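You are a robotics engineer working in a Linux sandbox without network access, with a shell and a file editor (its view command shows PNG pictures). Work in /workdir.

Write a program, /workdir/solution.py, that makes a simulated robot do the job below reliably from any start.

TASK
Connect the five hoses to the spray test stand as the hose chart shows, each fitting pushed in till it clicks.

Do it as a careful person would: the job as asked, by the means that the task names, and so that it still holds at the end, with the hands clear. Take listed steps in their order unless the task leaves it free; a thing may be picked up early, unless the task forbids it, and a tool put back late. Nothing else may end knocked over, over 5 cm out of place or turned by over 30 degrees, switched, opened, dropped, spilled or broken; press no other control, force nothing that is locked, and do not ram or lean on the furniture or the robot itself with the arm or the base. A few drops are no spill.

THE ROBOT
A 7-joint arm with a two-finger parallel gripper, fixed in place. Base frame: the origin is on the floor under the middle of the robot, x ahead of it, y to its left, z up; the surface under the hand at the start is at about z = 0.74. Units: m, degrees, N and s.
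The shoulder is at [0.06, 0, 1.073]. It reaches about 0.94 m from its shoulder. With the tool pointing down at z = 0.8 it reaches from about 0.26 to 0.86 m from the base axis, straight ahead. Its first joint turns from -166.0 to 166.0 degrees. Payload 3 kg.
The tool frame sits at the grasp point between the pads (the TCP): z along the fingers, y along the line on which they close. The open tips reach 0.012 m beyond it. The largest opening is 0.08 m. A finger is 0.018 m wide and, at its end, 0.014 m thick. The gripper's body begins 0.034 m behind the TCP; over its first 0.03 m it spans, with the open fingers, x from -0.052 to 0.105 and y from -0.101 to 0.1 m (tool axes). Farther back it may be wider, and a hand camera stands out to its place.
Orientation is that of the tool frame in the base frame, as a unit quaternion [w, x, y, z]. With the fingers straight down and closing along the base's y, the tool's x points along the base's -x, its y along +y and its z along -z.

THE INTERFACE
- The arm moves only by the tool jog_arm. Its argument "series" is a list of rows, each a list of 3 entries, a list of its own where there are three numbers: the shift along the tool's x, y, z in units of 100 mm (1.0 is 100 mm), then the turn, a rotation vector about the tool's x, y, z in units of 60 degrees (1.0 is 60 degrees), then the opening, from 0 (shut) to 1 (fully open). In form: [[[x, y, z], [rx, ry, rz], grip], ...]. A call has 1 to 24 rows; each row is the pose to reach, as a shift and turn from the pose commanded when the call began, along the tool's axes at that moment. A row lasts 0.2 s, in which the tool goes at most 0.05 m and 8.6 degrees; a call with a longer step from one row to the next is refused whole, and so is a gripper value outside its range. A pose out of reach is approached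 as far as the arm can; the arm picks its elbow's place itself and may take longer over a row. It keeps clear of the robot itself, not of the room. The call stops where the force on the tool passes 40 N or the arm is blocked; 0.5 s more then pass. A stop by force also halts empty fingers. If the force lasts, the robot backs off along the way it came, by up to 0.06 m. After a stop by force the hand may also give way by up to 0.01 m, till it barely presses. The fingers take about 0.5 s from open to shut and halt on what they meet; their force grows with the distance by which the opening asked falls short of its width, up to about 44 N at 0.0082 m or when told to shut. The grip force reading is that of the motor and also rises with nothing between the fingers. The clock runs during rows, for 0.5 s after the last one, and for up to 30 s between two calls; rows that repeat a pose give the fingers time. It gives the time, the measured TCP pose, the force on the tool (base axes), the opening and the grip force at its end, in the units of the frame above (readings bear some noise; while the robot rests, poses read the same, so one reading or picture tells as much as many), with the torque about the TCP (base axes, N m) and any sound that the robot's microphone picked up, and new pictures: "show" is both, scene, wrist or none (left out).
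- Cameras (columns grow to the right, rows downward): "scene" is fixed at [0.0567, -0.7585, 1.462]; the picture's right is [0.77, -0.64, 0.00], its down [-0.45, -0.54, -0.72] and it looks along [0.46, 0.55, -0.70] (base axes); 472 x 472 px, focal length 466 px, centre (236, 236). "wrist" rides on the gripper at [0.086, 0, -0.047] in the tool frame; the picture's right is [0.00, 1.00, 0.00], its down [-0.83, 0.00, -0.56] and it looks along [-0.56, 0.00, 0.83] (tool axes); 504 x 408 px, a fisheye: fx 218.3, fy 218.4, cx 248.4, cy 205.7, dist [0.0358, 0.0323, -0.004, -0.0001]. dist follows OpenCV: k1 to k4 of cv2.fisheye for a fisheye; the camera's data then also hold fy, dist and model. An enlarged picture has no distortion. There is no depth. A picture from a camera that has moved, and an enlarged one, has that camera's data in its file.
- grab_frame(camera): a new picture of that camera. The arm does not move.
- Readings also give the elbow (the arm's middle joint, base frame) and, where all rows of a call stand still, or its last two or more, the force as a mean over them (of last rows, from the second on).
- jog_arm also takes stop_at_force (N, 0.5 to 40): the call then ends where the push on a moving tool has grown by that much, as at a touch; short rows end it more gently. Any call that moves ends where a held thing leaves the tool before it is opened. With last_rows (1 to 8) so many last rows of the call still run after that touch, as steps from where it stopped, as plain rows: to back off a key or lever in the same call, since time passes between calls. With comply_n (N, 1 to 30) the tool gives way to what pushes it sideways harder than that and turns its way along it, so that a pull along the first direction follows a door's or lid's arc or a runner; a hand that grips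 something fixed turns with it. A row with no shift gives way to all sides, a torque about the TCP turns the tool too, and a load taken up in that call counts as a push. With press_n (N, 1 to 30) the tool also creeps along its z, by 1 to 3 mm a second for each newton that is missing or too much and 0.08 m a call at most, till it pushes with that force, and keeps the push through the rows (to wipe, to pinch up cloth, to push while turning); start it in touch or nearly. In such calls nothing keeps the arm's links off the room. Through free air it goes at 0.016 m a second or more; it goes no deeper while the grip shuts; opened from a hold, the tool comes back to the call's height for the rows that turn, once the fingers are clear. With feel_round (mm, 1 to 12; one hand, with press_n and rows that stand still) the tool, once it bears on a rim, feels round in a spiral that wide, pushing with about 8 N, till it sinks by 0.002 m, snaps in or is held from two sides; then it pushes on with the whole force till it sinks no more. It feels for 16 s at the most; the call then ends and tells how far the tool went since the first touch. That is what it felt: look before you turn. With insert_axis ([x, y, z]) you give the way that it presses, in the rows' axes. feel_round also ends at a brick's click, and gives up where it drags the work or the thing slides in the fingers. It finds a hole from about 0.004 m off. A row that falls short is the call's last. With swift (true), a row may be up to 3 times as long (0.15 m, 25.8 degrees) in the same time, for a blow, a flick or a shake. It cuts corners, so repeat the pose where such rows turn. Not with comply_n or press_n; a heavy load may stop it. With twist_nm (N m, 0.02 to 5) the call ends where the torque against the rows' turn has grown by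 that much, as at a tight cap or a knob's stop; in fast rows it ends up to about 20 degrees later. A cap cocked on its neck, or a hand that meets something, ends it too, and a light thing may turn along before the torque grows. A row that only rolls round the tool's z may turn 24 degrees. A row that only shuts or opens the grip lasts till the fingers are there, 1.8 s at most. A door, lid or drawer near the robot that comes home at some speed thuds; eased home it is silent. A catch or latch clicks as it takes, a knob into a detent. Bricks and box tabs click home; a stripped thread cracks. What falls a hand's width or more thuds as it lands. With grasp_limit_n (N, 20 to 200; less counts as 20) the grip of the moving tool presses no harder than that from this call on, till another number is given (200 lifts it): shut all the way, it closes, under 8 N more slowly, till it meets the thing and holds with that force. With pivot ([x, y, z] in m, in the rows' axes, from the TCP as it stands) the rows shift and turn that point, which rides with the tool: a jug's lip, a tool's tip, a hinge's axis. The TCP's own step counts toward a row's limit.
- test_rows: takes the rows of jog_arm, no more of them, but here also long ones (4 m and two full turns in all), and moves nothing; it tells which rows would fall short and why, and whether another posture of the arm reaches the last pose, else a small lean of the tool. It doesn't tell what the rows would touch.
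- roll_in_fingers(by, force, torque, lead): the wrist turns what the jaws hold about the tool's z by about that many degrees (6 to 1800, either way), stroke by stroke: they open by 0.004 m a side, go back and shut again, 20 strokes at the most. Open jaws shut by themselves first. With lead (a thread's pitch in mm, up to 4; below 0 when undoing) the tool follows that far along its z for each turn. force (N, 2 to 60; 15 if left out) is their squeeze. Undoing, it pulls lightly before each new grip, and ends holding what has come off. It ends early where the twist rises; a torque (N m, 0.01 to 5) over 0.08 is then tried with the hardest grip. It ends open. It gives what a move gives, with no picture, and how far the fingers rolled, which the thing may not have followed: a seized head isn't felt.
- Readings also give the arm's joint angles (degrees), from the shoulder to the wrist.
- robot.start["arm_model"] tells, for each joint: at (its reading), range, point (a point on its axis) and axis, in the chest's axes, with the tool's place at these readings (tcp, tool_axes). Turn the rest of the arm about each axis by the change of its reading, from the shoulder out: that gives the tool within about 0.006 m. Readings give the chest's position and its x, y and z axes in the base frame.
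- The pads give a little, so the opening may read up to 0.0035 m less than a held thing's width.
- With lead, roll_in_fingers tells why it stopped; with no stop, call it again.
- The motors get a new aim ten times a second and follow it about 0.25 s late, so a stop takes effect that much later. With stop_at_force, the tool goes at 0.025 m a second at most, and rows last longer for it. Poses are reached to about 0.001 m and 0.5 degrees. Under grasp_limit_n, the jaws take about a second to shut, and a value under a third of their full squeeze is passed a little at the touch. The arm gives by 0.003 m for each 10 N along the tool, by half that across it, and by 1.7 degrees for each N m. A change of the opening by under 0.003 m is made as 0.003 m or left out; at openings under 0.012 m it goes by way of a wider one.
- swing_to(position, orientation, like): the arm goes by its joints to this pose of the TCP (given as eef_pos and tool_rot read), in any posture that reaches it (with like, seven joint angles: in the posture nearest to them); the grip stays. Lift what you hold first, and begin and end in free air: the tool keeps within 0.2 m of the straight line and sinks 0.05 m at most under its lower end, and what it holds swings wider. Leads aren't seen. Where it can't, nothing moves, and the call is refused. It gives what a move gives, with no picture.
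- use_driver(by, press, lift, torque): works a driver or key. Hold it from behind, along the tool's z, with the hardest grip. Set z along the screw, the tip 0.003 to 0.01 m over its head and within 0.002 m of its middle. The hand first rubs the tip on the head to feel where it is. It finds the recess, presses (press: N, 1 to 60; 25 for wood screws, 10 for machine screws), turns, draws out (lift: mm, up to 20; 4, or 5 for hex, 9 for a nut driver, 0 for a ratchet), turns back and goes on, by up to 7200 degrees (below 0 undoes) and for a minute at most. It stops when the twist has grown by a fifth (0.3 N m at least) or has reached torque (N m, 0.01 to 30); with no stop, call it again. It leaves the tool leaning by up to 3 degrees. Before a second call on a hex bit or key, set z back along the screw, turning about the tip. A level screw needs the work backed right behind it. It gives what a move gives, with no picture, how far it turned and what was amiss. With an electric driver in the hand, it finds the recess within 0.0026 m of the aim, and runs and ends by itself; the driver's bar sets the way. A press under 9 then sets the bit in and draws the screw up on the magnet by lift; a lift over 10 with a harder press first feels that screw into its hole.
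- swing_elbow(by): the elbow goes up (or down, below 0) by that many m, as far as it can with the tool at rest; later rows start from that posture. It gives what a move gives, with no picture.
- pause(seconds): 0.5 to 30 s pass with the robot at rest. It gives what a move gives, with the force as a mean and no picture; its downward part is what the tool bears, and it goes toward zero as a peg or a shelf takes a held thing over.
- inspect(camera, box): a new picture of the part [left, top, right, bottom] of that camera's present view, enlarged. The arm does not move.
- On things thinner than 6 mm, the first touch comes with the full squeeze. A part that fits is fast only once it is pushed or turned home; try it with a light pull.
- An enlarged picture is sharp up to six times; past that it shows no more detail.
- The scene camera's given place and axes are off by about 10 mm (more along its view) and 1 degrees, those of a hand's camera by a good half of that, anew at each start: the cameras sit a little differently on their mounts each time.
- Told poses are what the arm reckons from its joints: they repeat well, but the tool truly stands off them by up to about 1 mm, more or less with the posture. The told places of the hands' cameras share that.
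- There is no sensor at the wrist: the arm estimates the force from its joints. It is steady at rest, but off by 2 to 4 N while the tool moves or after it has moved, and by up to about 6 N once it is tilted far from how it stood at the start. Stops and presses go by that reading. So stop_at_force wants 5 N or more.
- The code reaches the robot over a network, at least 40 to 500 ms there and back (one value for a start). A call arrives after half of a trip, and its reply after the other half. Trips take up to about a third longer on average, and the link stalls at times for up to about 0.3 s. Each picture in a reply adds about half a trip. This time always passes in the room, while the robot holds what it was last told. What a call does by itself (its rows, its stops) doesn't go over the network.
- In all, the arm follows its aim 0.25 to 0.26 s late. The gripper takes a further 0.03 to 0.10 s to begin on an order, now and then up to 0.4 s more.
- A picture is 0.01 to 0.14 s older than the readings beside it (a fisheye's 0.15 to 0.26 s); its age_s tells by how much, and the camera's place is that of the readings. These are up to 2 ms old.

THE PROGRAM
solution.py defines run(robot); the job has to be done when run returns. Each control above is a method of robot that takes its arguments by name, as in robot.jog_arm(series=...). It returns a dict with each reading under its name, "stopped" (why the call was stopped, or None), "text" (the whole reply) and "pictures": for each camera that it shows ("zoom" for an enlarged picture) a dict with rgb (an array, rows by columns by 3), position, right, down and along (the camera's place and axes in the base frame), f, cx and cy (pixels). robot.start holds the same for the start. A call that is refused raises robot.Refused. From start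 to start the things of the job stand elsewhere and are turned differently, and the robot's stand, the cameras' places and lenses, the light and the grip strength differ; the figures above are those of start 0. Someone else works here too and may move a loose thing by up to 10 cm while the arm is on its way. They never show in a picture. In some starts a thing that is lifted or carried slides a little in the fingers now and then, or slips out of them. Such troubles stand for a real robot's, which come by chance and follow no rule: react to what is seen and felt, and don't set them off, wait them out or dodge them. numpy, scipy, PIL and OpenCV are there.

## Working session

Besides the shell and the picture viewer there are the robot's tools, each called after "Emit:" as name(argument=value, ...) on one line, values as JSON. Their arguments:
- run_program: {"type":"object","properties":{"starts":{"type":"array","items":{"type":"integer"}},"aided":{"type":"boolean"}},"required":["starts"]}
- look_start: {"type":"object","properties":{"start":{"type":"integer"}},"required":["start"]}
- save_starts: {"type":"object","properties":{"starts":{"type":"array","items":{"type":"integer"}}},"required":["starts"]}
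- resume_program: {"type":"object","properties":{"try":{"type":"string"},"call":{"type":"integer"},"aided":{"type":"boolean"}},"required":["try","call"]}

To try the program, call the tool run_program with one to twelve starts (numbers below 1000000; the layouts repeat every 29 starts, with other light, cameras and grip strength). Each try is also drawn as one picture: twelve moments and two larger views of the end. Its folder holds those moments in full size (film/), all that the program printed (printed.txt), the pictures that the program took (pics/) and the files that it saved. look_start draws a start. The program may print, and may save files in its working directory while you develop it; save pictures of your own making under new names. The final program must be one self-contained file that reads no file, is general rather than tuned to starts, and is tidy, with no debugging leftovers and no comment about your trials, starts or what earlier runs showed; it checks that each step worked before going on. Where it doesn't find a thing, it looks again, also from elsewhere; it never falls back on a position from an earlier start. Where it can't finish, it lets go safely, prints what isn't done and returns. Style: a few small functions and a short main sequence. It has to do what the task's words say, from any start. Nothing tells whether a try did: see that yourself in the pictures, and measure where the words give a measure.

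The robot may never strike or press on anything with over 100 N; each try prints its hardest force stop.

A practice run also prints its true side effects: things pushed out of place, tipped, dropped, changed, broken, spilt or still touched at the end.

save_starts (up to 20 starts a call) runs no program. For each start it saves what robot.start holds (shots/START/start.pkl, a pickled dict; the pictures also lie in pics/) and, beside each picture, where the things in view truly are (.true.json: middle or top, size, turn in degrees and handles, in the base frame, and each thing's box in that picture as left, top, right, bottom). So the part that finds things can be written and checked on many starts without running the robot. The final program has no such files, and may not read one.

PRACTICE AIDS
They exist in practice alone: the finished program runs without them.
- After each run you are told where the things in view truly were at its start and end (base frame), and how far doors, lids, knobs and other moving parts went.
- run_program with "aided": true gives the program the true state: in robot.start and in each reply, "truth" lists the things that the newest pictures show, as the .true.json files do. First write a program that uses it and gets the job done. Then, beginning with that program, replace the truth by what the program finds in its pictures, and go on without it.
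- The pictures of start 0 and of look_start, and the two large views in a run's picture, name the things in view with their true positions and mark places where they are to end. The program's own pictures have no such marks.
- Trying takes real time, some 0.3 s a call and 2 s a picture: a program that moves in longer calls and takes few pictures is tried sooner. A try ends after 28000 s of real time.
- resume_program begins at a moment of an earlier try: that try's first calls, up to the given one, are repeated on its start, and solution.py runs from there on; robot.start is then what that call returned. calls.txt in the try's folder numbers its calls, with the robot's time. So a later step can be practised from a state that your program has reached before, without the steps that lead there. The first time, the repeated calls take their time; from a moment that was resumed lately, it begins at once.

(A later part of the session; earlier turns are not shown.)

```bash
cd /workdir; python3 -c "
import pickle,cv2,numpy as np,glob
L=pickle.load(open('runs/006_start0/log.pkl','rb'))
for t,r,l in L: print(l['clock'],l['eef_pos'],l['joint angles'],l['elbow'])
L=pickle.load(open('runs/005_start0/log.pkl','rb'))
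for t,r,l in L[::2]: print(l['clock'],l['eef_pos'],l['joint angles'],l['elbow'])
for i in (1,4,6,8,19): 
    d=pickle.load(open(f'shots/{i}/start.pkl','rb')); print(d['joint angles'],d['arm_model']['range'])
"
```

```text
2.1 [0.5552, -0.0702, 0.9299] [4.2, 4.3, -12.2, 136.5, 1.4, 39.4, -9.1] [0.1651, -0.01, 1.3819]
4.2 [0.5491, -0.1125, 0.9323] [-0.8, 3.2, -12.7, 138.5, 7.7, 35.3, -54.5] [0.158, -0.02, 1.3841]
7.1 [0.5488, -0.0272, 0.9326] [6.3, 1.0, -9.0, 141.8, -4.7, 32.9, 36.0] [0.1479, -0.003, 1.3879]
10.4 [0.4843, -0.0701, 0.8968] [-1.7, -0.1, 4.6, 155.2, 79.0, -1.4, -76.4] [0.1421, 0.0038, 1.3889]
14.6 [0.5954, -0.0698, 0.9481] [-124.8, -36.3, 110.5, 113.6, 31.5, 72.0, -29.6] [0.2439, 0.1282, 1.3109]
16.4 [0.5664, -0.0697, 0.874] [-120.4, -26.6, 117.7, 138.4, 57.1, 27.5, -49.0] [0.212, 0.1151, 1.3381]
18.3 [0.5552, -0.2399, 0.9295] [-138.5, -31.8, 109.9, 124.1, 39.3, 51.3, -52.7] [0.2539, 0.0681, 1.3271]
20.3 [0.5495, -0.2827, 0.9329] [-150.2, -26.9, 116.9, 122.7, 38.9, 49.0, -92.3] [0.2501, 0.0241, 1.3381]
23.2 [0.549, -0.1971, 0.9327] [-122.2, -36.7, 99.3, 131.4, 50.1, 48.0, -20.8] [0.235, 0.1261, 1.318]
25.5 [0.4851, -0.2395, 0.8978] [-139.1, -12.8, 114.3, 145.0, 76.4, 21.2, -92.7] [0.1869, 0.01, 1.3739]
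27.5 [0.5949, -0.2394, 0.9483] [-147.4, -43.1, 114.0, 103.6, 32.1, 74.1, -44.7] [0.303, 0.066, 1.2812]
29.4 [0.5668, -0.2393, 0.8741] [-146.7, -32.5, 122.3, 128.0, 59.8, 35.9, -68.0] [0.271, 0.0549, 1.316]
31.4 [0.5557, -0.4202, 0.9297] [-163.8, -57.1, 107.1, 99.5, 58.6, 70.6, -72.6] [0.35, 0.002, 1.224]
32.7 [0.5523, -0.4394, 0.931] [-163.7, -78.7, 90.5, 96.4, 81.4, 88.9, -97.5] [0.3808, 0.0081, 1.1339]
35.6 [0.578, -0.3581, 0.9293] [-148.9, -82.4, 88.0, 105.5, 81.6, 85.4, -22.1] [0.37, 0.091, 1.118]
37.8 [0.5017, -0.379, 0.8979] [-143.5, -78.9, 92.9, 128.1, 105.5, 73.7, -78.7] [0.359, 0.1191, 1.13]
39.3 [0.5857, -0.4048, 0.9336] [-163.7, -80.9, 89.4, 86.6, 73.3, 95.0, -53.3] [0.3829, 0.0091, 1.1241]
41.1 [0.5663, -0.4011, 0.8557] [-151.8, -81.8, 98.4, 112.4, 103.3, 70.9, -70.7] [0.3759, 0.0771, 1.1059]
45.0 [0.5482, -0.0599, 0.8617] [-100.6, -79.0, 94.8, 136.1, 89.1, 72.8, -39.2] [0.1979, 0.2911, 1.127]
46.8 [0.5482, -0.0599, 0.8616] [-100.6, -79.0, 94.8, 136.1, 89.1, 72.8, -39.2] [0.1979, 0.2911, 1.127]
48.7 [0.5482, -0.0599, 0.8616] [-100.6, -79.0, 94.8, 136.1, 89.1, 72.8, -39.2] [0.1979, 0.2911, 1.127]
50.5 [0.5482, -0.0599, 0.8616] [-100.6, -79.0, 94.8, 136.1, 89.1, 72.8, -39.2] [0.1979, 0.2911, 1.127]
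3.3 [0.3597, -0.4001, 1.0002] [-17.1, -3.7, -35.8, 133.3, -2.9, 49.7, -11.0] [0.09, -0.0599, 1.3931]
14.0 [0.3601, -0.3998, 1.0003] [-15.6, -3.7, -37.2, 133.2, -3.0, 49.9, -100.7] [0.0898, -0.0598, 1.3929]
19.4 [0.3604, -0.4, 1.0003] [-17.5, -1.0, -23.9, 134.3, -51.1, 58.5, 31.4] [0.116, -0.0529, 1.39]
23.7 [0.5304, -0.4795, 0.8404] [-28.3, 37.3, -19.6, 106.0, 50.3, 33.2, -84.3] [0.2699, -0.1449, 1.277]
25.1 [0.5304, -0.3996, 0.8412] [-23.0, 29.7, -17.0, 118.8, 52.9, 25.2, -83.8] [0.2581, -0.11, 1.3081]
26.6 [0.5298, -0.3195, 0.84] [-16.6, 23.9, -14.9, 128.9, 57.7, 18.4, -83.2] [0.2459, -0.0779, 1.3301]
28.0 [0.5304, -0.2398, 0.8403] [-11.5, 19.3, -10.3, 136.6, 61.9, 11.5, -80.3] [0.2341, -0.0501, 1.345]
29.3 [0.5297, -0.1605, 0.8399] [-6.2, 16.4, -4.8, 141.9, 66.8, 5.2, -76.5] [0.226, -0.025, 1.3529]
30.7 [0.5302, -0.0794, 0.8404] [0.6, 14.9, -0.2, 145.2, 69.0, -0.3, -68.6] [0.2211, 0.0019, 1.3569]
32.0 [0.5296, -0.0001, 0.8399] [13.1, 15.0, -1.6, 147.3, 64.2, -4.2, -53.2] [0.218, 0.0339, 1.357]
33.4 [0.5299, 0.0804, 0.8396] [38.3, 16.7, -16.9, 147.8, 54.3, -3.7, -31.9] [0.205, 0.084, 1.353]
[-22.8, -29.2, -14.3, 141.5, -7.5, 67.2, -32.4] [[-164.0, 164.0], [-99.0, 99.0], [-164.0, 164.0], [6.0, 174.0], [-164.0, 164.0], [-33.0, 179.0], [-209.0, 119.0]]
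[-73.1, -26.0, -1.8, 143.5, -0.9, 62.4, -74.3] [[-164.0, 164.0], [-99.0, 99.0], [-164.0, 164.0], [6.0, 174.0], [-164.0, 164.0], [-33.0, 179.0], [-209.0, 119.0]]
[80.7, -15.9, 27.7, 127.6, 8.0, 66.8, 104.3] [[-164.0, 164.0], [-99.0, 99.0], [-164.0, 164.0], [6.0, 174.0], [-164.0, 164.0], [-33.0, 179.0], [-209.0, 119.0]]
[70.1, -8.2, 0.1, 133.6, 0.0, 54.6, 70.1] [[-164.0, 164.0], [-99.0, 99.0], [-164.0, 164.0], [6.0, 174.0], [-164.0, 164.0], [-33.0, 179.0], [-209.0, 119.0]]
[76.3, -2.2, 41.1, 127.9, 1.8, 53.9, 116.3] [[-164.0, 164.0], [-99.0, 99.0], [-164.0, 164.0], [6.0, 174.0], [-164.0, 164.0], [-33.0, 179.0], [-209.0, 119.0]]
```

```bash
cd /workdir; cat > dev/geo1.py <<'EOF'
import sys; sys.path.insert(0,'dev')
from base import *
L=pickle.load(open('runs/005_start0/log.pkl','rb'))
Z=[r['pictures']['zoom'] for t,r,l in L[5:] if t=='z']
def ray(c,u,v):
    d=c['along']+c['right']*(u-c['cx'])/c['f']+c['down']*(v-c['cy'])/c['f']; return d/np.linalg.norm(d)
def tri(obs):
    A=np.zeros((3,3));b=np.zeros(3)
    for k,u,v in obs:
        c=Z[k]; d=ray(c,u-504*(k%4),v-504*(k//4)); M=np.eye(3)-np.outer(d,d); A+=M; b+=M@c['position']
    return np.linalg.solve(A,b)
print(tri([(0,338,301),(1,615,299)]))
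print(tri([(0,481,302),(1,758,299),(2,1034,301)]))
print(tri([(1,986,299),(2,1261,301),(3,1537,299)]))
print(tri([(2,1402,301),(3,1679,300)]))
print(tri([(3,1822,300),(4,84,806)]))
print(tri([(4,284,806),(5,558,805)]))
print(tri([(4,426,806),(5,700,805)]))
print(tri([(5,955,805),(6,1233,806)]))
print(tri([(6,1489,807),(7,1766,807)]))
for k,u,v in ((0,52,302),):
    c=Z[k]; d=ray(c,u,v); print(c['position']+d*(0.77-c['position'][2])/d[2])
EOF
python3 dev/geo1.py
```

```text
[ 0.5822 -0.4485  0.7735]
[ 0.5829 -0.3983  0.7732]
[ 0.5824 -0.3183  0.7732]
[ 0.5833 -0.2687  0.7727]
[ 0.5831 -0.2183  0.7731]
[ 0.5817 -0.148   0.7742]
[ 0.5818 -0.0984  0.774 ]
[ 0.5839 -0.0085  0.7729]
[0.5829 0.0816 0.7735]
[ 0.5896 -0.5519  0.77  ]
```

```bash
cd /workdir; cat > dev/geo2.py <<'EOF'
import sys; sys.path.insert(0,'dev')
from base import *
from scipy.optimize import least_squares
L=pickle.load(open('runs/005_start0/log.pkl','rb'))
Z=[r['pictures']['zoom'] for t,r,l in L[5:] if t=='z']
L=pickle.load(open('runs/006_start0/log.pkl','rb'))
Z+=[r['pictures']['zoom'] for t,r,l in L if t=='z']
OFF=np.array([0,90,180,230,300,350,400,480,530,630])*1e-3
def cam(c,k):
    R=np.array([c['right'],c['down'],c['along']]).T; R=Rot.from_matrix(R).as_matrix()
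    return c['position']+R@k[:3], R@Rot.from_rotvec(k[3:6]).as_matrix()
def proj(c,k,P):
    p,R=cam(c,k); d=(P-p)@R
    f=c['f']*(1+k[6])
    return np.stack([c['cx']+f*d[...,0]/d[...,2],c['cy']+f*d[...,1]/d[...,2]],-1)
def ports(s):
    n=np.array([np.cos(s[3]),np.sin(s[3]),0]); t=np.array([n[1],-n[0],0])
    return s[:3]+OFF[:,None]*t, t
def patch(c,k,P,t,h=0.016,res=0.0002):
    g=np.arange(-h,h+res/2,res); X=P+g[None,:,None]*t-g[:,None,None]*np.array([0,0,1])
    uv=proj(c,k,X).astype(np.float32)-0.5
    return cv2.remap(c['rgb'],uv[...,0],uv[...,1],cv2.INTER_LINEAR),g
k=np.zeros(7); s=np.array([0.583,0.0816,0.773,0])
r=np.hypot(*np.mgrid[-25:26,-25:26])*0.2
T=np.where(r<2.7,0,np.where(r<3.4,1.3,1.0)).astype(np.float32)
for it in range(3):
    P,t=ports(s); obs=[];pp=[]
    for ci,c in enumerate(Z):
        for i in range(10):
            uv=proj(c,k,P[i]); p,_=cam(c,k); v=P[i]-p; v/=np.linalg.norm(v)
            if not(30<uv[0]<474 and 30<uv[1]<400) or v[0]<0.45: continue
            im,g=patch(c,k,P[i],t); m=cv2.matchTemplate(im.astype(np.float32).mean(2),T,cv2.TM_CCOEFF_NORMED)
            y,x=np.unravel_index(m.argmax(),m.shape)
            if m.max()<0.75 or min(x,y)==0 or max(x,y)==len(m)-1: continue
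            dx=(m[y,x+1]-m[y,x-1])/2/(2*m[y,x]-m[y,x+1]-m[y,x-1]); dy=(m[y+1,x]-m[y-1,x])/2/(2*m[y,x]-m[y+1,x]-m[y-1,x])
            Q=P[i]+(g[x+25]+dx*2e-4)*t-(g[y+25]+dy*2e-4)*np.array([0,0,1])
            obs.append((ci,i,proj(c,k,Q),m.max())); pp.append(im)
    def res(x):
        P,t=ports(x[7:11]); kk=x[:7].copy()
        return np.concatenate([proj(Z[ci],kk,P[i])-uv for ci,i,uv,_ in obs]+[[x[6]*300]])
    o=least_squares(res,np.r_[k,s],loss='soft_l1',x_scale=1e-3); k,s=o.x[:7],o.x[7:]
    print(len(obs),k[:3]*1e3,np.degrees(k[3:6]),k[6],s,np.sqrt(np.mean(o.fun**2)))
print(np.sqrt(np.diag(np.linalg.inv(o.jac.T@o.jac)))*1e3)
for (ci,i,uv,m),e in zip(obs,o.fun[:-1].reshape(-1,2)): print(ci,i,e.round(2),round(float(m),2),end=' | ')
pp=pp[:48]; pp+=[pp[0]*0]*(48-len(pp))
cv2.imwrite('tmp/a.png',np.vstack([np.hstack(pp[r*12:r*12+12]) for r in range(4)])[...,::-1])
pickle.dump((k,s),open('tmp/ks0.pkl','wb'))
EOF
python3 dev/geo2.py
```

```text
0 [0. 0. 0.] [0. 0. 0.] 0.0 [0.583  0.0816 0.773  0.    ] 0.0
0 [0. 0. 0.] [0. 0. 0.] 0.0 [0.583  0.0816 0.773  0.    ] 0.0
0 [0. 0. 0.] [0. 0. 0.] 0.0 [0.583  0.0816 0.773  0.    ] 0.0Traceback (most recent call last):
  File "/workdir/dev/geo2.py", line 43, in <module>
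    print(np.sqrt(np.diag(np.linalg.inv(o.jac.T@o.jac)))*1e3)
                          ~~~~~~~~~~~~~^^^^^^^^^^^^^^^
    ainv = _umath_linalg.inv(a, signature=signature)
    raise LinAlgError("Singular matrix")
numpy.linalg.LinAlgError: Singular matrix
```

View /workdir/tmp/a.png

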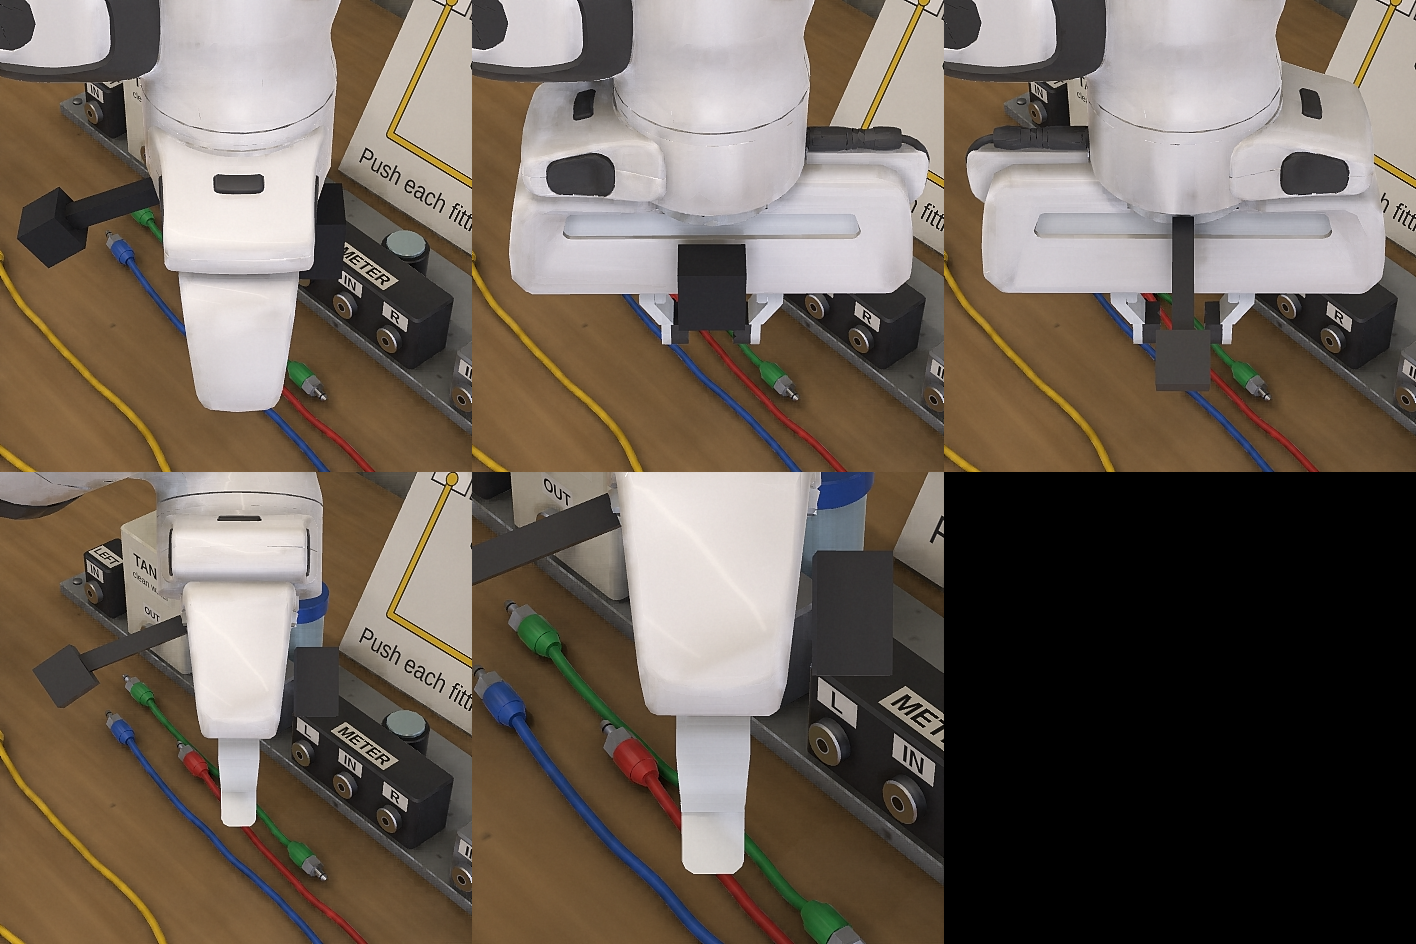

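```bash
cd /workdir; sed -i 's/if m.max()<0.75 or/if m.max()<0.45 or/' dev/geo2.py; python3 dev/geo2.py
```

```text
50 [-1.0232 -0.9468 -2.7762] [-0.0007 -0.0624 -0.0522] -0.0008084531741779005 [0.5786 0.0802 0.7754 0.0002] 1.3313543544825994
49 [-2.05   -0.4495 -2.6026] [-0.0358  0.2035 -0.0974] -0.0016762145756320347 [0.5791 0.0804 0.7757 0.0003] 1.2093471277296535
47 [-2.5538 -0.4076 -2.5014] [ 0.0195  0.3461 -0.0476] -0.0012724566560754886 [0.5791 0.0803 0.7756 0.0002] 1.2507463403541454
[0.7551 1.0458 0.9455 2.6465 3.0362 1.6815 3.5708 0.461  0.477  0.8202 0.7374]
0 8 [ 2.41 -0.04] 0.61 | 0 9 [ 1.05 -0.73] 0.63 | 1 7 [-1.65  1.1 ] 0.61 | 1 8 [-2.3   1.67] 0.63 | 2 5 [1.51 2.72] 0.62 | 2 6 [ 0.39 -1.02] 0.62 | 3 4 [ 0.34 -1.17] 0.61 | 3 5 [2.09 0.49] 0.64 | 4 2 [-2.56 -0.07] 0.61 | 4 3 [-2.56  0.15] 0.6 | 4 4 [-2.23  2.14] 0.63 | 5 1 [-0.42 -0.61] 0.62 | 5 2 [ 3.34 -0.6 ] 0.62 | 5 3 [ 2.41 -0.92] 0.64 | 6 1 [-1.58  0.16] 0.62 | 7 0 [ 3.79 -0.97] 0.62 | 8 1 [0.6  0.53] 0.68 | 8 2 [-1.49  0.06] 0.67 | 8 3 [-1.87 -0.14] 0.68 | 9 3 [-0.73 -0.42] 0.65 | 10 1 [ 1.98 -0.81] 0.67 | 11 1 [0.91 0.55] 0.64 | 11 2 [0.41 0.21] 0.65 | 11 3 [-2.64  0.7 ] 0.65 | 13 1 [-0.8  -0.71] 0.63 | 13 2 [-1.44 -0.81] 0.61 | 14 4 [-0.87  0.27] 0.67 | 14 5 [-1.1   0.14] 0.68 | 14 6 [ 0.61 -0.27] 0.67 | 15 6 [0.57 1.17] 0.66 | 16 3 [-0.19  1.21] 0.66 | 16 4 [ 0.98 -0.18] 0.68 | 17 3 [0.94 0.42] 0.62 | 17 4 [0.78 0.39] 0.63 | 17 5 [ 0.49 -0.5 ] 0.66 | 17 6 [ 0.06 -0.8 ] 0.65 | 19 4 [2.   0.82] 0.61 | 19 5 [1.53 0.39] 0.61 | 20 7 [-0.98  0.09] 0.67 | 20 8 [0.79 0.01] 0.67 | 21 7 [-0.66 -0.98] 0.69 | 21 8 [ 0.49 -0.04] 0.67 | 23 6 [-1.2  -0.16] 0.62 | 23 7 [ 1.4  -1.21] 0.63 | 23 8 [-0.95  0.04] 0.64 | 25 7 [-1.01 -0.02] 0.61 | 25 8 [-1.19  0.42] 0.62 | 
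```

View /workdir/tmp/a.png

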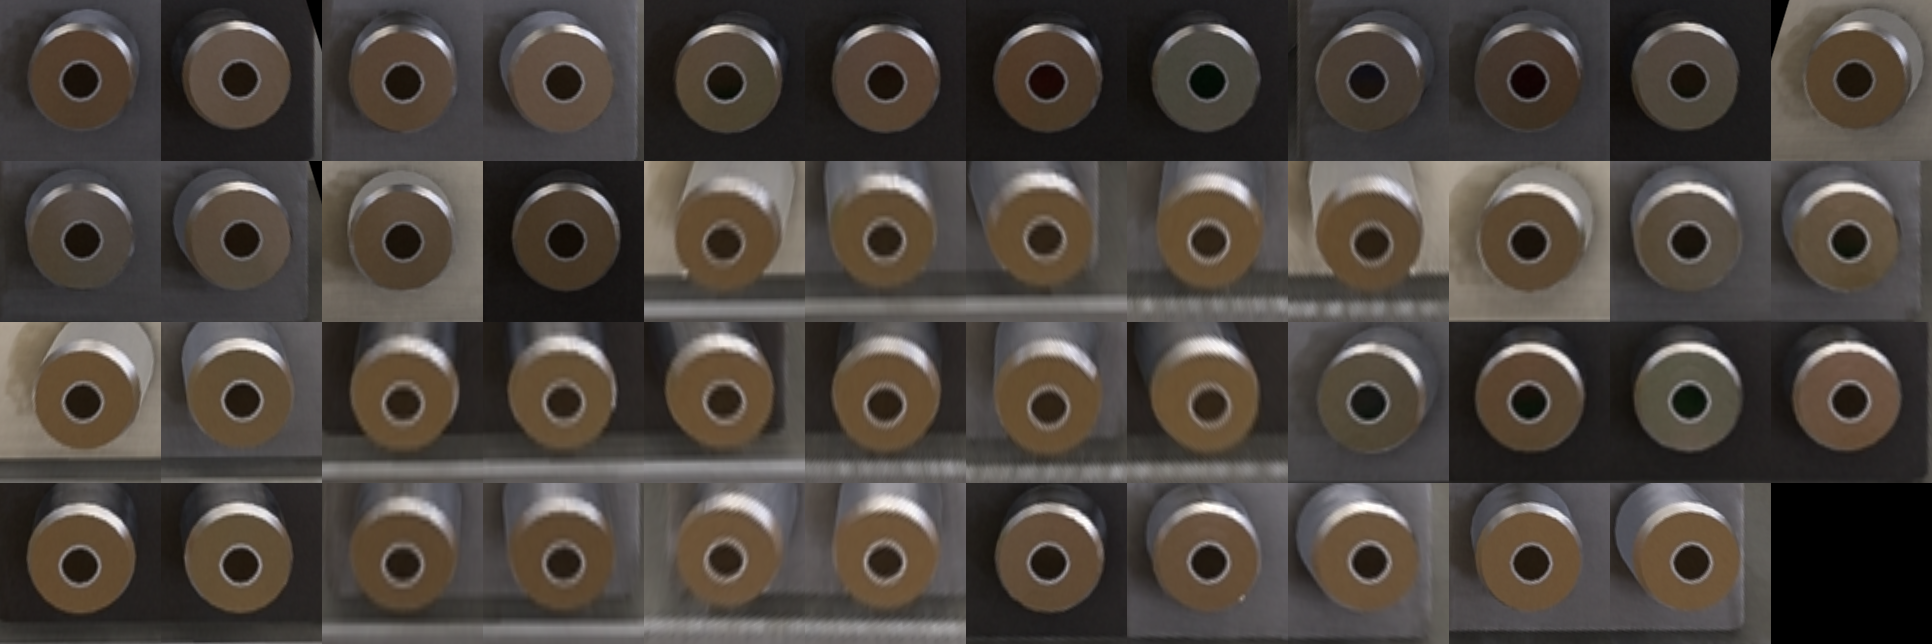

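```bash
cd /workdir; sed -i 's/T=np.where(r<2.7,0,np.where(r<3.4,1.3,1.0))/T=np.where(r<3.5,0,np.where(r<4.2,1.5,0.9))/; s/m.max()<0.45/m.max()<0.7/' dev/geo2.py; cat >> dev/geo2.py <<'EOF'
# orthographic mosaics
def ortho(cs,X):
    out=np.zeros(X.shape[:2]+(3,),np.uint8); best=np.full(X.shape[:2],1e9)
    for c in cs:
        uv=proj(c,k,X).astype(np.float32)-0.5
        im=cv2.remap(c['rgb'],uv[...,0],uv[...,1],cv2.INTER_LINEAR); d=np.abs(uv[...,0]-252)+1e4*((uv[...,1]<0)|(uv[...,1]>503))
        m=d<best; out[m]=im[m]; best[m]=d[m]
    return out
def tri(obs):
    A=np.zeros((3,3));b=np.zeros(3)
    for ci,u,v in obs:
        c=Z[ci]; p,R=cam(c,k); d=R@np.array([(u-c['cx'])/c['f'],(v-c['cy'])/c['f'],1]); d/=np.linalg.norm(d); M=np.eye(3)-np.outer(d,d); A+=M; b+=M@p
    return np.linalg.solve(A,b)
def tri2(obs): # coordinates in the 336 mosaic
    return (tri([(8+(v//336)*6+u//336,(u%336)*1.5,(v%336)*1.5) for u,v in obs])-s[:3])*1e3
print()
print('tank top front left corner',tri2([(189,246),(1196,292),(1533,180)]))
print('tank bottom front',tri2([(189,134),(1196,136),(1531,137)]))
print('tank cap top',tri2([(1630,280),(962,275)]))
print('filter cap top',tri2([(86,295),(388,254),(818,303),(1426,285)]))
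print('filter label',tri2([(84,189),(1420,174),(1106,209),(441,165)]))
print('meter label',tri2([(124,525),(1470,511),(1137,540),(476,511)]))
print('meter gauge',tri2([(128,571),(1474,570),(444,543),(838,572)]))
print('pump label',tri2([(161,861),(497,861),(1150,877),(1503,857)]))
print('meter front top corner',tri2([(19,512),(1371,490),(1036,531)]))
print('meter back top corner',tri2([(26,555),(1374,547)]))
EOF
python3 dev/geo2.py
```

```text
50 [-1.7965 -0.4137 -3.7048] [-0.0271  0.1001  0.0207] 8.446035987709539e-06 [0.5789 0.0802 0.7759 0.0001] 0.5002483911932326
47 [-1.7967 -0.4767 -3.6843] [-0.0119  0.0928  0.0187] 3.652591501611526e-05 [0.5788 0.0801 0.7758 0.0001] 0.5024609994101554
47 [-1.7956 -0.4785 -3.6797] [-0.0119  0.0935  0.0187] 2.766806771106131e-05 [0.5788 0.0801 0.7758 0.0001] 0.5030018888781629
[0.5649 0.9415 0.799  2.4349 1.978  1.4381 3.1515 0.4193 0.4499 0.7234 0.6763]
0 8 [-0.49 -0.37] 0.93 | 0 9 [-0.52 -0.5 ] 0.95 | 1 7 [0.08 0.74] 0.93 | 1 8 [0.11 1.01] 0.94 | 2 5 [0.04 0.59] 0.94 | 2 6 [-0.01  0.65] 0.94 | 3 4 [-0.21  0.43] 0.93 | 3 5 [-0.18  0.45] 0.94 | 4 2 [-1.19  0.06] 0.94 | 4 3 [-1.06  0.14] 0.93 | 4 4 [-0.94  0.28] 0.93 | 5 1 [ 0.95 -0.7 ] 0.94 | 5 2 [ 0.91 -0.66] 0.93 | 5 3 [ 0.82 -0.65] 0.94 | 6 1 [ 0.21 -0.02] 0.94 | 7 0 [ 1.25 -0.61] 0.94 | 8 1 [-0.38  0.04] 0.87 | 8 2 [-0.24 -0.15] 0.85 | 8 3 [-0.08 -0.25] 0.85 | 9 3 [0.98 0.55] 0.85 | 10 1 [0.69 0.01] 0.86 | 11 1 [-0.39  0.33] 0.92 | 11 2 [-0.55  0.41] 0.91 | 11 3 [-0.65  0.54] 0.9 | 13 1 [ 0.42 -0.53] 0.92 | 13 2 [ 0.39 -0.59] 0.9 | 14 3 [0.2  0.05] 0.84 | 14 4 [ 0.13 -0.01] 0.86 | 14 5 [ 0.24 -0.04] 0.85 | 14 6 [0.35 0.02] 0.86 | 15 6 [0.09 0.57] 0.86 | 16 3 [0.38 0.59] 0.86 | 17 3 [-0.26 -0.09] 0.89 | 17 4 [-0.32 -0.03] 0.89 | 17 5 [-0.36 -0.04] 0.91 | 17 6 [-0.35 -0.04] 0.91 |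 19 4 [-0.89  0.74] 0.92 | 19 5 [-0.83  0.76] 0.92 | 20 7 [-0.   -0.08] 0.84 | 20 8 [ 0.16 -0.09] 0.83 | 21 7 [ 0.36 -1.01] 0.83 | 21 8 [ 0.01 -0.54] 0.83 | 23 6 [ 0.04 -0.57] 0.9 | 23 7 [ 0.21 -0.38] 0.9 | 23 8 [ 0.33 -0.24] 0.89 | 25 7 [ 0.07 -0.37] 0.94 | 25 8 [ 0.35 -0.27] 0.92 | 
tank top front left corner [   3.2529 -140.0353   95.9912]
tank bottom front [   8.9019 -134.777   -21.5157]
tank cap top [ 55.8728 -88.7287 102.1348]
filter cap top [  83.7827 -206.8569   70.3731]
filter label [  20.3674 -206.4748   37.3441]
meter label [  22.4768 -350.0459   31.8453]
meter gauge [  72.5476 -350.5968   24.3292]
pump label [  25.0065 -507.1115   30.886 ]
meter front top corner [   8.1099 -417.4748   32.3785]
meter back top corner [  50.1792 -422.3338   31.3433]
```

```bash
cd /workdir; cat > dev/base.py <<'EOF'
import numpy as np, pickle, cv2, time, os
from scipy.spatial.transform import Rotation as Rot, Slerp
np.set_printoptions(precision=4,suppress=True,linewidth=200)
def qmat(q): return Rot.from_quat([q[1],q[2],q[3],q[0]]).as_matrix()
def toolR(heading, tilt=0.0):
    """heading: direction (deg) of tool -x; tilt>0: fingers lean toward heading"""
    return Rot.from_euler('z',heading,degrees=True).as_matrix()@Rot.from_euler('y',-tilt,degrees=True).as_matrix()@np.diag([-1.,1,-1])
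def proj(c,P):
    d=np.array(P)-c['position']; return np.array([c['cx']+c['f']*(d@c['right'])/(d@c['along']),c['cy']+c['f']*(d@c['down'])/(d@c['along'])])
SKIP=('chest','joints allow','elbow','tool_rot')
def brief(r): return ' | '.join(l for l in r['text'].split('\n') if not l.startswith(SKIP))
class Arm:
    def __init__(s,robot):
        s.r=robot; s.last=robot.start; s.g=1.0 if s.last['width']>0.07 else 0.0
        s.log=[]
    @property
    def p(s): return np.array(s.last['eef_pos'])
    @property
    def R(s): return qmat(s.last['tool_rot'])
    def rows(s,rows,**kw):
        s.last=s.r.jog_arm(series=rows,**kw); return s.last
    def go(s,p=None,R=None,g=None,step=0.045,turn=8,hold=0,**kw):
        p=s.p if p is None else np.array(p,float); R=s.R if R is None else R; g=s.g if g is None else g
        while True:
            d=s.R.T@(p-s.p); rv=Rot.from_matrix(s.R.T@R).as_rotvec(degrees=True)
            n=max(1,int(np.ceil(max(np.linalg.norm(d)/step,np.linalg.norm(rv)/turn))))
            m=min(n,24-hold)
            rows=[[list(d*(i/n)*10),list(rv*(i/n)/60),g] for i in range(1,m+1)]
            rows+=[rows[-1]]*hold
            s.rows(rows,**kw); s.g=g
            if s.last['stopped'] or 'out of reach' in s.last['text']:
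                print('STOP',brief(s.last)); return s.last
            if m==n: return s.last
    def settle(s,p,R):
        for i in range(3):
            if np.linalg.norm(s.p-p)<0.0003: break
            s.go(p,R,hold=1)
    def grip(s,g,**kw):
        s.g=g; return s.rows([[[0,0,0],[0,0,0],g]]*2,**kw)
    def swing(s,p,heading,tilt):
        q=Rot.from_matrix(toolR(heading,tilt)).as_quat(); az=np.degrees(np.arctan2(p[1],p[0]))
        s.last=s.r.swing_to(position=list(map(float,p)),orientation=[q[3],q[0],q[1],q[2]],like=[az,15,0,135,0,30,az-heading]); return s.last
    def snap(s,tag,cam='wrist',box=None):
        r=s.r.grab_frame(camera=cam) if box is None else s.r.inspect(camera=cam,box=box)
        s.log.append((tag,r,s.last))
        return r
    def scene(s,tag,P,h=45):
        sc=s.r.start['pictures'].get('scene') or pickle.load(open('/workdir/shots/0/start.pkl','rb'))['pictures']['scene']
        u=np.clip(proj(sc,P),h,472-h); return s.snap(tag,'scene',[int(u[0]-h),int(u[1]-h),int(u[0]+h),int(u[1]+h)])
    def save(s,name='log.pkl'): pickle.dump(s.log,open(name,'wb'))
def fits(r):
    return [(t['name'].split()[0],t['centre'],t['tilt']) for t in r.get('truth',[]) if 'fitting' in t['name']]
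EOF
cat > dev/mont.py <<'EOF'
import sys,pickle,cv2,numpy as np,glob
f=sys.argv[1] if len(sys.argv)>1 and sys.argv[1]!='-' else sorted(glob.glob('/workdir/runs/*/log.pkl'))[-1]
S=int(sys.argv[2]) if len(sys.argv)>2 else 400
n=int(sys.argv[3]) if len(sys.argv)>3 else 4
L=pickle.load(open(f,'rb'))
ims=[]
for t,r,l in L:
    i=list(r['pictures'].values())[0]['rgb'][...,::-1]; k=S/max(i.shape); i=cv2.resize(i,None,fx=k,fy=k,interpolation=cv2.INTER_AREA)
    o=np.zeros((S,S,3),np.uint8); o[:i.shape[0],:i.shape[1]]=i[:S,:S]; cv2.putText(o,t,(4,16),0,0.55,(255,255,255),1); ims.append(o)
while len(ims)%n: ims.append(ims[0]*0)
cv2.imwrite('/workdir/tmp/a.png',np.vstack([np.hstack(ims[k:k+n]) for k in range(0,len(ims),n)]))
EOF
cat > dev/e4.py <<'EOF'
OFF=np.array([0,90,180,230,300,350,400,480,530,630])*1e-3
def run(robot):
    a=Arm(robot)
    port=np.array([0.5788,0.0801,0.7758])
    c=np.array([0.414,0.005,0.7475]); hd=np.degrees(np.arctan2(0.020,0.004)); ax=np.array([np.cos(np.radians(hd)),np.sin(np.radians(hd)),0])
    th=20; R=toolR(hd,th)
    gp=c-0.009*ax
    tcp=gp-0.005*R[:,2]
    print(brief(a.swing(tcp+[0,0,0.08],hd,th)))
    a.grip(0.35); a.snap('above'); a.scene('above',gp)
    print(brief(a.go(tcp+[0,0,0.012],R,hold=1)))
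    print(brief(a.go(tcp+[0,0,-0.006],R,step=0.002,stop_at_force=6)))
    print('tcp wanted',tcp)
    print(brief(a.go(a.p+[0,0,0.0015],hold=2)))
    a.snap('down','wrist',[188,210,308,330]); a.scene('down',gp)
    print(brief(a.grip(0)))
    p0=a.p;R0=a.R
    r=a.snap('grip','wrist',[188,210,308,330]); print(fits(r)); a.scene('grip',gp)
    print(brief(a.go(a.p+[0,0,0.05],hold=1)))
    r=a.snap('lift','wrist',[188,210,308,330]); print(fits(r)); a.scene('lift',a.p)
    rel=R0.T@(c+0.0225*ax-p0); print('tip in tool',rel)
    R=toolR(0,th)
    print(brief(a.go(port-[0.03,0,-0.02]-R@rel,R,hold=1,step=0.02,turn=5)))
    r=a.snap('front','wrist',[188,210,308,330]); print(fits(r)); a.scene('front',a.p); a.snap('sc','scene')
    a.go(port-[0.006,0,0]-R@rel,R,hold=1); a.settle(port-[0.006,0,0]-R@rel,R); print(brief(a.last))
    r=a.snap('pre','wrist',[188,210,308,330]); print(fits(r)); a.scene('pre',port)
    for i in range(12):
        d=a.R.T@np.array([0.002,0,0])*10
        r=a.rows([[list(d),[0,0,0],0]]*3); print(brief(r))
        if 'click' in r['text'] or r['stopped'] or r['force'][0]<-32: break
    r=a.snap('in','wrist',[188,210,308,330]); print(fits(r)); a.scene('in',port)
    print(brief(a.grip(0.35)))
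    a.go(a.p+[-0.02,0,0.1]); r=a.snap('end'); print(fits(r));a.snap('sc','scene')
    a.save()
EOF
cat dev/base.py dev/e4.py > solution.py
```

```text
(no output)
```

Emit:
run_program(starts=[0], aided=true)

```text
start 0: the program ran to its end; ended at 38 s after 43 calls; force stops 0; side effects: none; picture: runs/007_start0/film.png
truly, at the start (base frame, m): green hose middle [0.536, -0.166, 0.744]; green hose fitting middle [0.548, -0.036, 0.748], turned -130.0 degrees; green hose fitting middle [0.523, -0.296, 0.748], turned -170.0 degrees; blue hose middle [0.481, -0.276, 0.743]; blue hose fitting middle [0.504, -0.067, 0.748], turned -179.0 degrees; blue hose fitting middle [0.459, -0.485, 0.748], turned -177.0 degrees; red hose middle [0.506, -0.309, 0.743]; red hose fitting middle [0.527, -0.14, 0.748], turned -9.0 degrees; red hose fitting middle [0.494, -0.479, 0.748], turned -176.0 degrees; yellow hose middle [0.38, -0.226, 0.745]; yellow hose fitting middle [0.414, 0.005, 0.748], turned 176.0 degrees; yellow hose fitting middle [0.304, -0.444, 0.748], turned -118.0 degrees; yellow hose middle [0.328, -0.301, 0.743]; yellow hose fitting middle [0.283, -0.07, 0.748], turned -163.0 degrees; yellow hose fitting middle [0.357, -0.532, 0.748], turned -161.0 degrees
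truly, at the end (base frame, m): green hose middle [0.536, -0.166, 0.744]; green hose fitting middle [0.548, -0.036, 0.748], turned -130.0 degrees; green hose fitting middle [0.523, -0.296, 0.748], turned -170.0 degrees; blue hose middle [0.481, -0.276, 0.743]; blue hose fitting middle [0.504, -0.067, 0.748], turned -179.0 degrees; blue hose fitting middle [0.459, -0.485, 0.748], turned -177.0 degrees; red hose middle [0.506, -0.309, 0.743]; red hose fitting middle [0.527, -0.14, 0.748], turned -9.0 degrees; red hose fitting middle [0.494, -0.479, 0.748], turned -176.0 degrees; yellow hose middle [0.42, -0.078, 0.751]; yellow hose fitting middle [0.569, 0.08, 0.776], turned 176.0 degrees; yellow hose fitting middle [0.311, -0.286, 0.749], turned 160.0 degrees; yellow hose middle [0.329, -0.3, 0.743]; yellow hose fitting middle [0.283, -0.069, 0.748], turned 9.0 degrees; yellow hose fitting middle [0.358, -0.532, 0.748], turned 1.0 degrees
oint angles: [15.9, 32.2, 2.2, 120.1, 141.0, -11.0, -125.3]
clock: 29.1 | eef_pos: [0.5511, 0.0799, 0.7837] | force: [-3.6, 0.8, -0.1] | mean force: [-3.71, 0.81, -0.18] | moment: [0.02, 0.34, 0.11] | width: 0.0144 | grasp_force: 44.1 | joint angles: [15.4, 32.4, 2.7, 119.6, 140.8, -11.4, -125.3]
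clock: 30.3 | eef_pos: [0.5529, 0.0797, 0.7837] | force: [-4.7, 0.5, -0.1] | mean force: [-4.71, 0.48, -0.07] | moment: [-0.08, 0.25, 0.24] | width: 0.0144 | grasp_force: 43.5 | joint angles: [15.0, 32.6, 3.1, 119.2, 140.6, -11.6, -125.3]
clock: 31.4 | eef_pos: [0.5533, 0.0799, 0.7836] | force: [-9.1, 0.9, 0.5] | mean force: [-9.03, 0.71, 0.52] | moment: [-0.18, 0.23, 0.14] | width: 0.0144 | grasp_force: 44.1 | joint angles: [14.6, 32.7, 3.5, 119.0, 140.5, -11.9, -125.3]
clock: 32.6 | eef_pos: [0.5544, 0.0798, 0.7841] | force: [-14.1, 3.3, 1.2] | mean force: [-14.08, 3.08, 1.14] | moment: [-0.13, 0.3, 0.22] | width: 0.0144 | grasp_force: 43.7 | joint angles: [13.8, 32.9, 4.3, 118.7, 140.3, -12.3, -125.5]
clock: 33.8 | eef_pos: [0.5548, 0.0799, 0.7841] | force: [-16.3, 2.2, 1.4] | mean force: [-16.41, 2.14, 1.34] | moment: [-0.14, 0.32, 0.17] | width: 0.0144 | grasp_force: 44.5 | joint angles: [13.6, 33.0, 4.5, 118.5, 140.2, -12.6, -125.4]
clock: 34.9 | eef_pos: [0.5579, 0.0799, 0.7838] | force: [-16.9, 2.2, 0.8] | mean force: [-17.3, 2.13, 1.0] | moment: [-0.16, 0.15, 0.11] | width: 0.0144 | grasp_force: 44.0 | joint angles: [12.9, 33.4, 5.1, 117.8, 140.0, -13.0, -125.5]
[('green', [0.548, -0.036, 0.748], 90), ('green', [0.523, -0.296, 0.748], 90), ('blue', [0.504, -0.067, 0.748], 90), ('blue', [0.459, -0.485, 0.748], 90), ('red', [0.527, -0.14, 0.748], 90), ('red', [0.494, -0.479, 0.748], 90), ('yellow', [0.569, 0.08, 0.776], 90), ('yellow', [0.311, -0.286, 0.749], 87), ('yellow', [0.283, -0.069, 0.748], 90), ('yellow', [0.358, -0.532, 0.748], 90)]
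clock: 36.9 | eef_pos: [0.5579, 0.0799, 0.7839] | force: [-0.2, -0.3, -1.0] | mean force: [-0.34, -0.15, -1.08] | moment: [-0.13, 0.09, 0.02] | width: 0.0283 | grasp_force: 0.1 | joint angles: [12.9, 33.3, 5.2, 118.0, 139.8, -13.0, -125.3]
[('green', [0.548, -0.036, 0.748], 90), ('green', [0.523, -0.296, 0.748], 90), ('blue', [0.504, -0.067, 0.748], 90), ('blue', [0.459, -0.485, 0.748], 90), ('red', [0.527, -0.14, 0.748], 90), ('red', [0.494, -0.479, 0.748], 90), ('yellow', [0.569, 0.08, 0.776], 90), ('yellow', [0.311, -0.286, 0.749], 87), ('yellow', [0.283, -0.069, 0.748], 90), ('yellow', [0.358, -0.532, 0.748], 90)]
```

```bash
cd /workdir; d=$(ls -d runs/* | tail -1); cat $d/printed.txt | cut -c1-330; python3 dev/mont.py - 360 5
```

```text
clock: 4.1 | eef_pos: [0.4114, -0.006, 0.8323] | force: [-1.1, 1.2, -2.9] | moment: [-0.23, 0.07, -0.08] | width: 0.08 | grasp_force: 0.1 | joint angles: [-28.3, 1.2, 26.6, 161.1, 54.0, 23.8, -131.4]
clock: 6.6 | eef_pos: [0.4116, -0.0053, 0.7641] | force: [-0.7, 1.6, -1.8] | moment: [-0.11, 0.09, -0.04] | width: 0.0283 | grasp_force: 0.0 | joint angles: [-35.4, 19.9, 33.9, 155.8, 64.5, 10.1, -146.0]
STOP clock: 8.6 | eef_pos: [0.4121, -0.0057, 0.7544] | force: [-0.4, 1.6, -0.3] | moment: [-0.01, 0.14, -0.09] | width: 0.0283 | grasp_force: 0.1 | joint angles: [-35.2, 22.5, 33.6, 154.8, 64.5, 8.4, -147.0] | stopped in row 7: the force on the tool changed by as much as was asked; the commanded pose now lies on the row's line, 
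clock: 8.6 | eef_pos: [0.4121, -0.0057, 0.7544] | force: [-0.4, 1.6, -0.3] | moment: [-0.01, 0.14, -0.09] | width: 0.0283 | grasp_force: 0.1 | joint angles: [-35.2, 22.5, 33.6, 154.8, 64.5, 8.4, -147.0] | stopped in row 7: the force on the tool changed by as much as was asked; the commanded pose now lies on the row's line, as fa
tcp wanted [ 0.4119 -0.0055  0.7522]
clock: 9.8 | eef_pos: [0.4123, -0.0062, 0.7556] | force: [-0.9, 1.4, -1.5] | mean force: [-0.88, 1.45, -1.43] | moment: [0.09, 0.01, -0.15] | width: 0.0283 | grasp_force: 0.0 | joint angles: [-35.2, 22.2, 33.6, 154.9, 64.5, 8.6, -146.9]
clock: 11.1 | eef_pos: [0.4123, -0.0062, 0.7556] | force: [-0.9, 1.6, -1.5] | mean force: [-0.86, 1.5, -1.47] | moment: [0.08, 0.01, -0.14] | width: 0.0144 | grasp_force: 44.0 | joint angles: [-35.2, 22.2, 33.6, 154.9, 64.5, 8.6, -146.9]
[('green', [0.548, -0.036, 0.748], 90), ('green', [0.523, -0.296, 0.748], 90), ('blue', [0.504, -0.067, 0.748], 90), ('blue', [0.459, -0.485, 0.748], 90), ('red', [0.527, -0.14, 0.748], 90), ('red', [0.494, -0.479, 0.748], 90), ('yellow', [0.415, 0.005, 0.748], 90), ('yellow', [0.304, -0.444, 0.748], 87), ('yellow', [0.283, -0.0
clock: 12.5 | eef_pos: [0.4123, -0.0055, 0.8061] | force: [0.9, -0.1, -0.9] | moment: [-0.05, 0.0, -0.11] | width: 0.0144 | grasp_force: 44.2 | joint angles: [-33.3, 8.3, 31.8, 159.5, 57.2, 18.3, -136.2]
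[('green', [0.548, -0.036, 0.748], 90), ('green', [0.523, -0.296, 0.748], 90), ('blue', [0.504, -0.067, 0.748], 90), ('blue', [0.459, -0.485, 0.748], 90), ('red', [0.527, -0.14, 0.748], 90), ('red', [0.494, -0.479, 0.748], 90), ('yellow', [0.415, 0.005, 0.798], 90), ('yellow', [0.305, -0.444, 0.748], 88), ('yellow', [0.283, -0.0
tip in tool [-0.029   0.0004  0.0192]
clock: 16.7 | eef_pos: [0.5146, 0.08, 0.8031] | force: [1.4, 0.3, -1.3] | moment: [-0.17, 0.1, 0.04] | width: 0.0144 | grasp_force: 43.8 | joint angles: [22.4, 25.9, -3.2, 127.5, 144.6, -9.4, -126.2]
[('green', [0.548, -0.036, 0.748], 90), ('green', [0.523, -0.296, 0.748], 90), ('blue', [0.504, -0.067, 0.748], 90), ('blue', [0.459, -0.485, 0.748], 90), ('red', [0.527, -0.14, 0.748], 90), ('red', [0.494, -0.479, 0.748], 90), ('yellow', [0.526, 0.08, 0.796], 90), ('yellow', [0.317, -0.305, 0.749], 86), ('yellow', [0.283, -0.07
clock: 20.8 | eef_pos: [0.5385, 0.0792, 0.7831] | force: [0.1, -0.7, -0.4] | moment: [0.03, 0.12, 0.07] | width: 0.0144 | grasp_force: 43.6 | joint angles: [19.0, 31.0, -0.8, 122.4, 142.3, -9.4, -125.2]
[('green', [0.548, -0.036, 0.748], 90), ('green', [0.523, -0.296, 0.748], 90), ('blue', [0.504, -0.067, 0.748], 90), ('blue', [0.459, -0.485, 0.748], 90), ('red', [0.527, -0.14, 0.748], 90), ('red', [0.494, -0.479, 0.748], 90), ('yellow', [0.55, 0.079, 0.776], 90), ('yellow', [0.317, -0.305, 0.749], 86), ('yellow', [0.283, -0.07
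clock: 22.1 | eef_pos: [0.5412, 0.0795, 0.7829] | force: [-0.3, 0.0, -2.1] | mean force: [-0.17, -0.03, -2.04] | moment: [-0.14, -0.11, -0.01] | width: 0.0144 | grasp_force: 44.0 | joint angles: [18.4, 31.3, -0.2, 121.8, 142.0, -9.8, -125.2]
clock: 23.3 | eef_pos: [0.5431, 0.0788, 0.7831] | force: [0.0, -1.8, -2.2] | mean force: [0.05, -1.69, -2.1] | moment: [-0.1, -0.01, 0.02] | width: 0.0144 | grasp_force: 43.8 | joint angles: [17.9, 31.5, 0.3, 121.5, 141.8, -10.0, -125.2]
clock: 24.5 | eef_pos: [0.5453, 0.079, 0.7834] | force: [0.4, -1.4, -0.4] | mean force: [0.6, -1.28, -0.45] | moment: [-0.08, 0.3, 0.04] | width: 0.0144 | grasp_force: 43.7 | joint angles: [17.3, 31.7, 0.8, 121.0, 141.6, -10.3, -125.2]
clock: 25.6 | eef_pos: [0.5467, 0.0791, 0.7834] | force: [0.6, -1.7, 0.1] | mean force: [0.63, -1.72, 0.11] | moment: [-0.04, 0.26, 0.11] | width: 0.0144 | grasp_force: 44.1 | joint angles: [17.0, 31.8, 1.1, 120.7, 141.4, -10.5, -125.1]
clock: 26.8 | eef_pos: [0.5486, 0.0796, 0.7837] | force: [-0.3, 1.6, -0.5] | mean force: [-0.1, 1.37, -0.38] | moment: [-0.18, 0.28, 0.15] | width: 0.0144 | grasp_force: 43.3 | joint angles: [16.3, 32.0, 1.8, 120.3, 141.1, -10.8, -125.2]
clock: 27.9 | eef_pos: [0.5494, 0.0798, 0.7836] | force: [-2.3, 1.5, 0.7] | mean force: [-2.26, 1.57, 0.58] | moment: [-0.12, 0.37, 0.11] | width: 0.0144 | grasp_force: 44.1 | joint angles: [15.9, 32.2, 2.2, 120.1, 141.0, -11.0, -125.3]
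clock: 29.1 | eef_pos: [0.5511, 0.0799, 0.7837] | force: [-3.6, 0.8, -0.1] | mean force: [-3.71, 0.81, -0.18] | moment: [0.02, 0.34, 0.11] | width: 0.0144 | grasp_force: 44.1 | joint angles: [15.4, 32.4, 2.7, 119.6, 140.8, -11.4, -125.3]
clock: 30.3 | eef_pos: [0.5529, 0.0797, 0.7837] | force: [-4.7, 0.5, -0.1] | mean force: [-4.71, 0.48, -0.07] | moment: [-0.08, 0.25, 0.24] | width: 0.0144 | grasp_force: 43.5 | joint angles: [15.0, 32.6, 3.1, 119.2, 140.6, -11.6, -125.3]
clock: 31.4 | eef_pos: [0.5533, 0.0799, 0.7836] | force: [-9.1, 0.9, 0.5] | mean force: [-9.03, 0.71, 0.52] | moment: [-0.18, 0.23, 0.14] | width: 0.0144 | grasp_force: 44.1 | joint angles: [14.6, 32.7, 3.5, 119.0, 140.5, -11.9, -125.3]
clock: 32.6 | eef_pos: [0.5544, 0.0798, 0.7841] | force: [-14.1, 3.3, 1.2] | mean force: [-14.08, 3.08, 1.14] | moment: [-0.13, 0.3, 0.22] | width: 0.0144 | grasp_force: 43.7 | joint angles: [13.8, 32.9, 4.3, 118.7, 140.3, -12.3, -125.5]
clock: 33.8 | eef_pos: [0.5548, 0.0799, 0.7841] | force: [-16.3, 2.2, 1.4] | mean force: [-16.41, 2.14, 1.34] | moment: [-0.14, 0.32, 0.17] | width: 0.0144 | grasp_force: 44.5 | joint angles: [13.6, 33.0, 4.5, 118.5, 140.2, -12.6, -125.4]
clock: 34.9 | eef_pos: [0.5579, 0.0799, 0.7838] | force: [-16.9, 2.2, 0.8] | mean force: [-17.3, 2.13, 1.0] | moment: [-0.16, 0.15, 0.11] | width: 0.0144 | grasp_force: 44.0 | joint angles: [12.9, 33.4, 5.1, 117.8, 140.0, -13.0, -125.5]
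[('green', [0.548, -0.036, 0.748], 90), ('green', [0.523, -0.296, 0.748], 90), ('blue', [0.504, -0.067, 0.748], 90), ('blue', [0.459, -0.485, 0.748], 90), ('red', [0.527, -0.14, 0.748], 90), ('red', [0.494, -0.479, 0.748], 90), ('yellow', [0.569, 0.08, 0.776], 90), ('yellow', [0.311, -0.286, 0.749], 87), ('yellow', [0.283, -0.06
clock: 36.9 | eef_pos: [0.5579, 0.0799, 0.7839] | force: [-0.2, -0.3, -1.0] | mean force: [-0.34, -0.15, -1.08] | moment: [-0.13, 0.09, 0.02] | width: 0.0283 | grasp_force: 0.1 | joint angles: [12.9, 33.3, 5.2, 118.0, 139.8, -13.0, -125.3]
[('green', [0.548, -0.036, 0.748], 90), ('green', [0.523, -0.296, 0.748], 90), ('blue', [0.504, -0.067, 0.748], 90), ('blue', [0.459, -0.485, 0.748], 90), ('red', [0.527, -0.14, 0.748], 90), ('red', [0.494, -0.479, 0.748], 90), ('yellow', [0.569, 0.08, 0.776], 90), ('yellow', [0.311, -0.286, 0.749], 87), ('yellow', [0.283, -0.06
```

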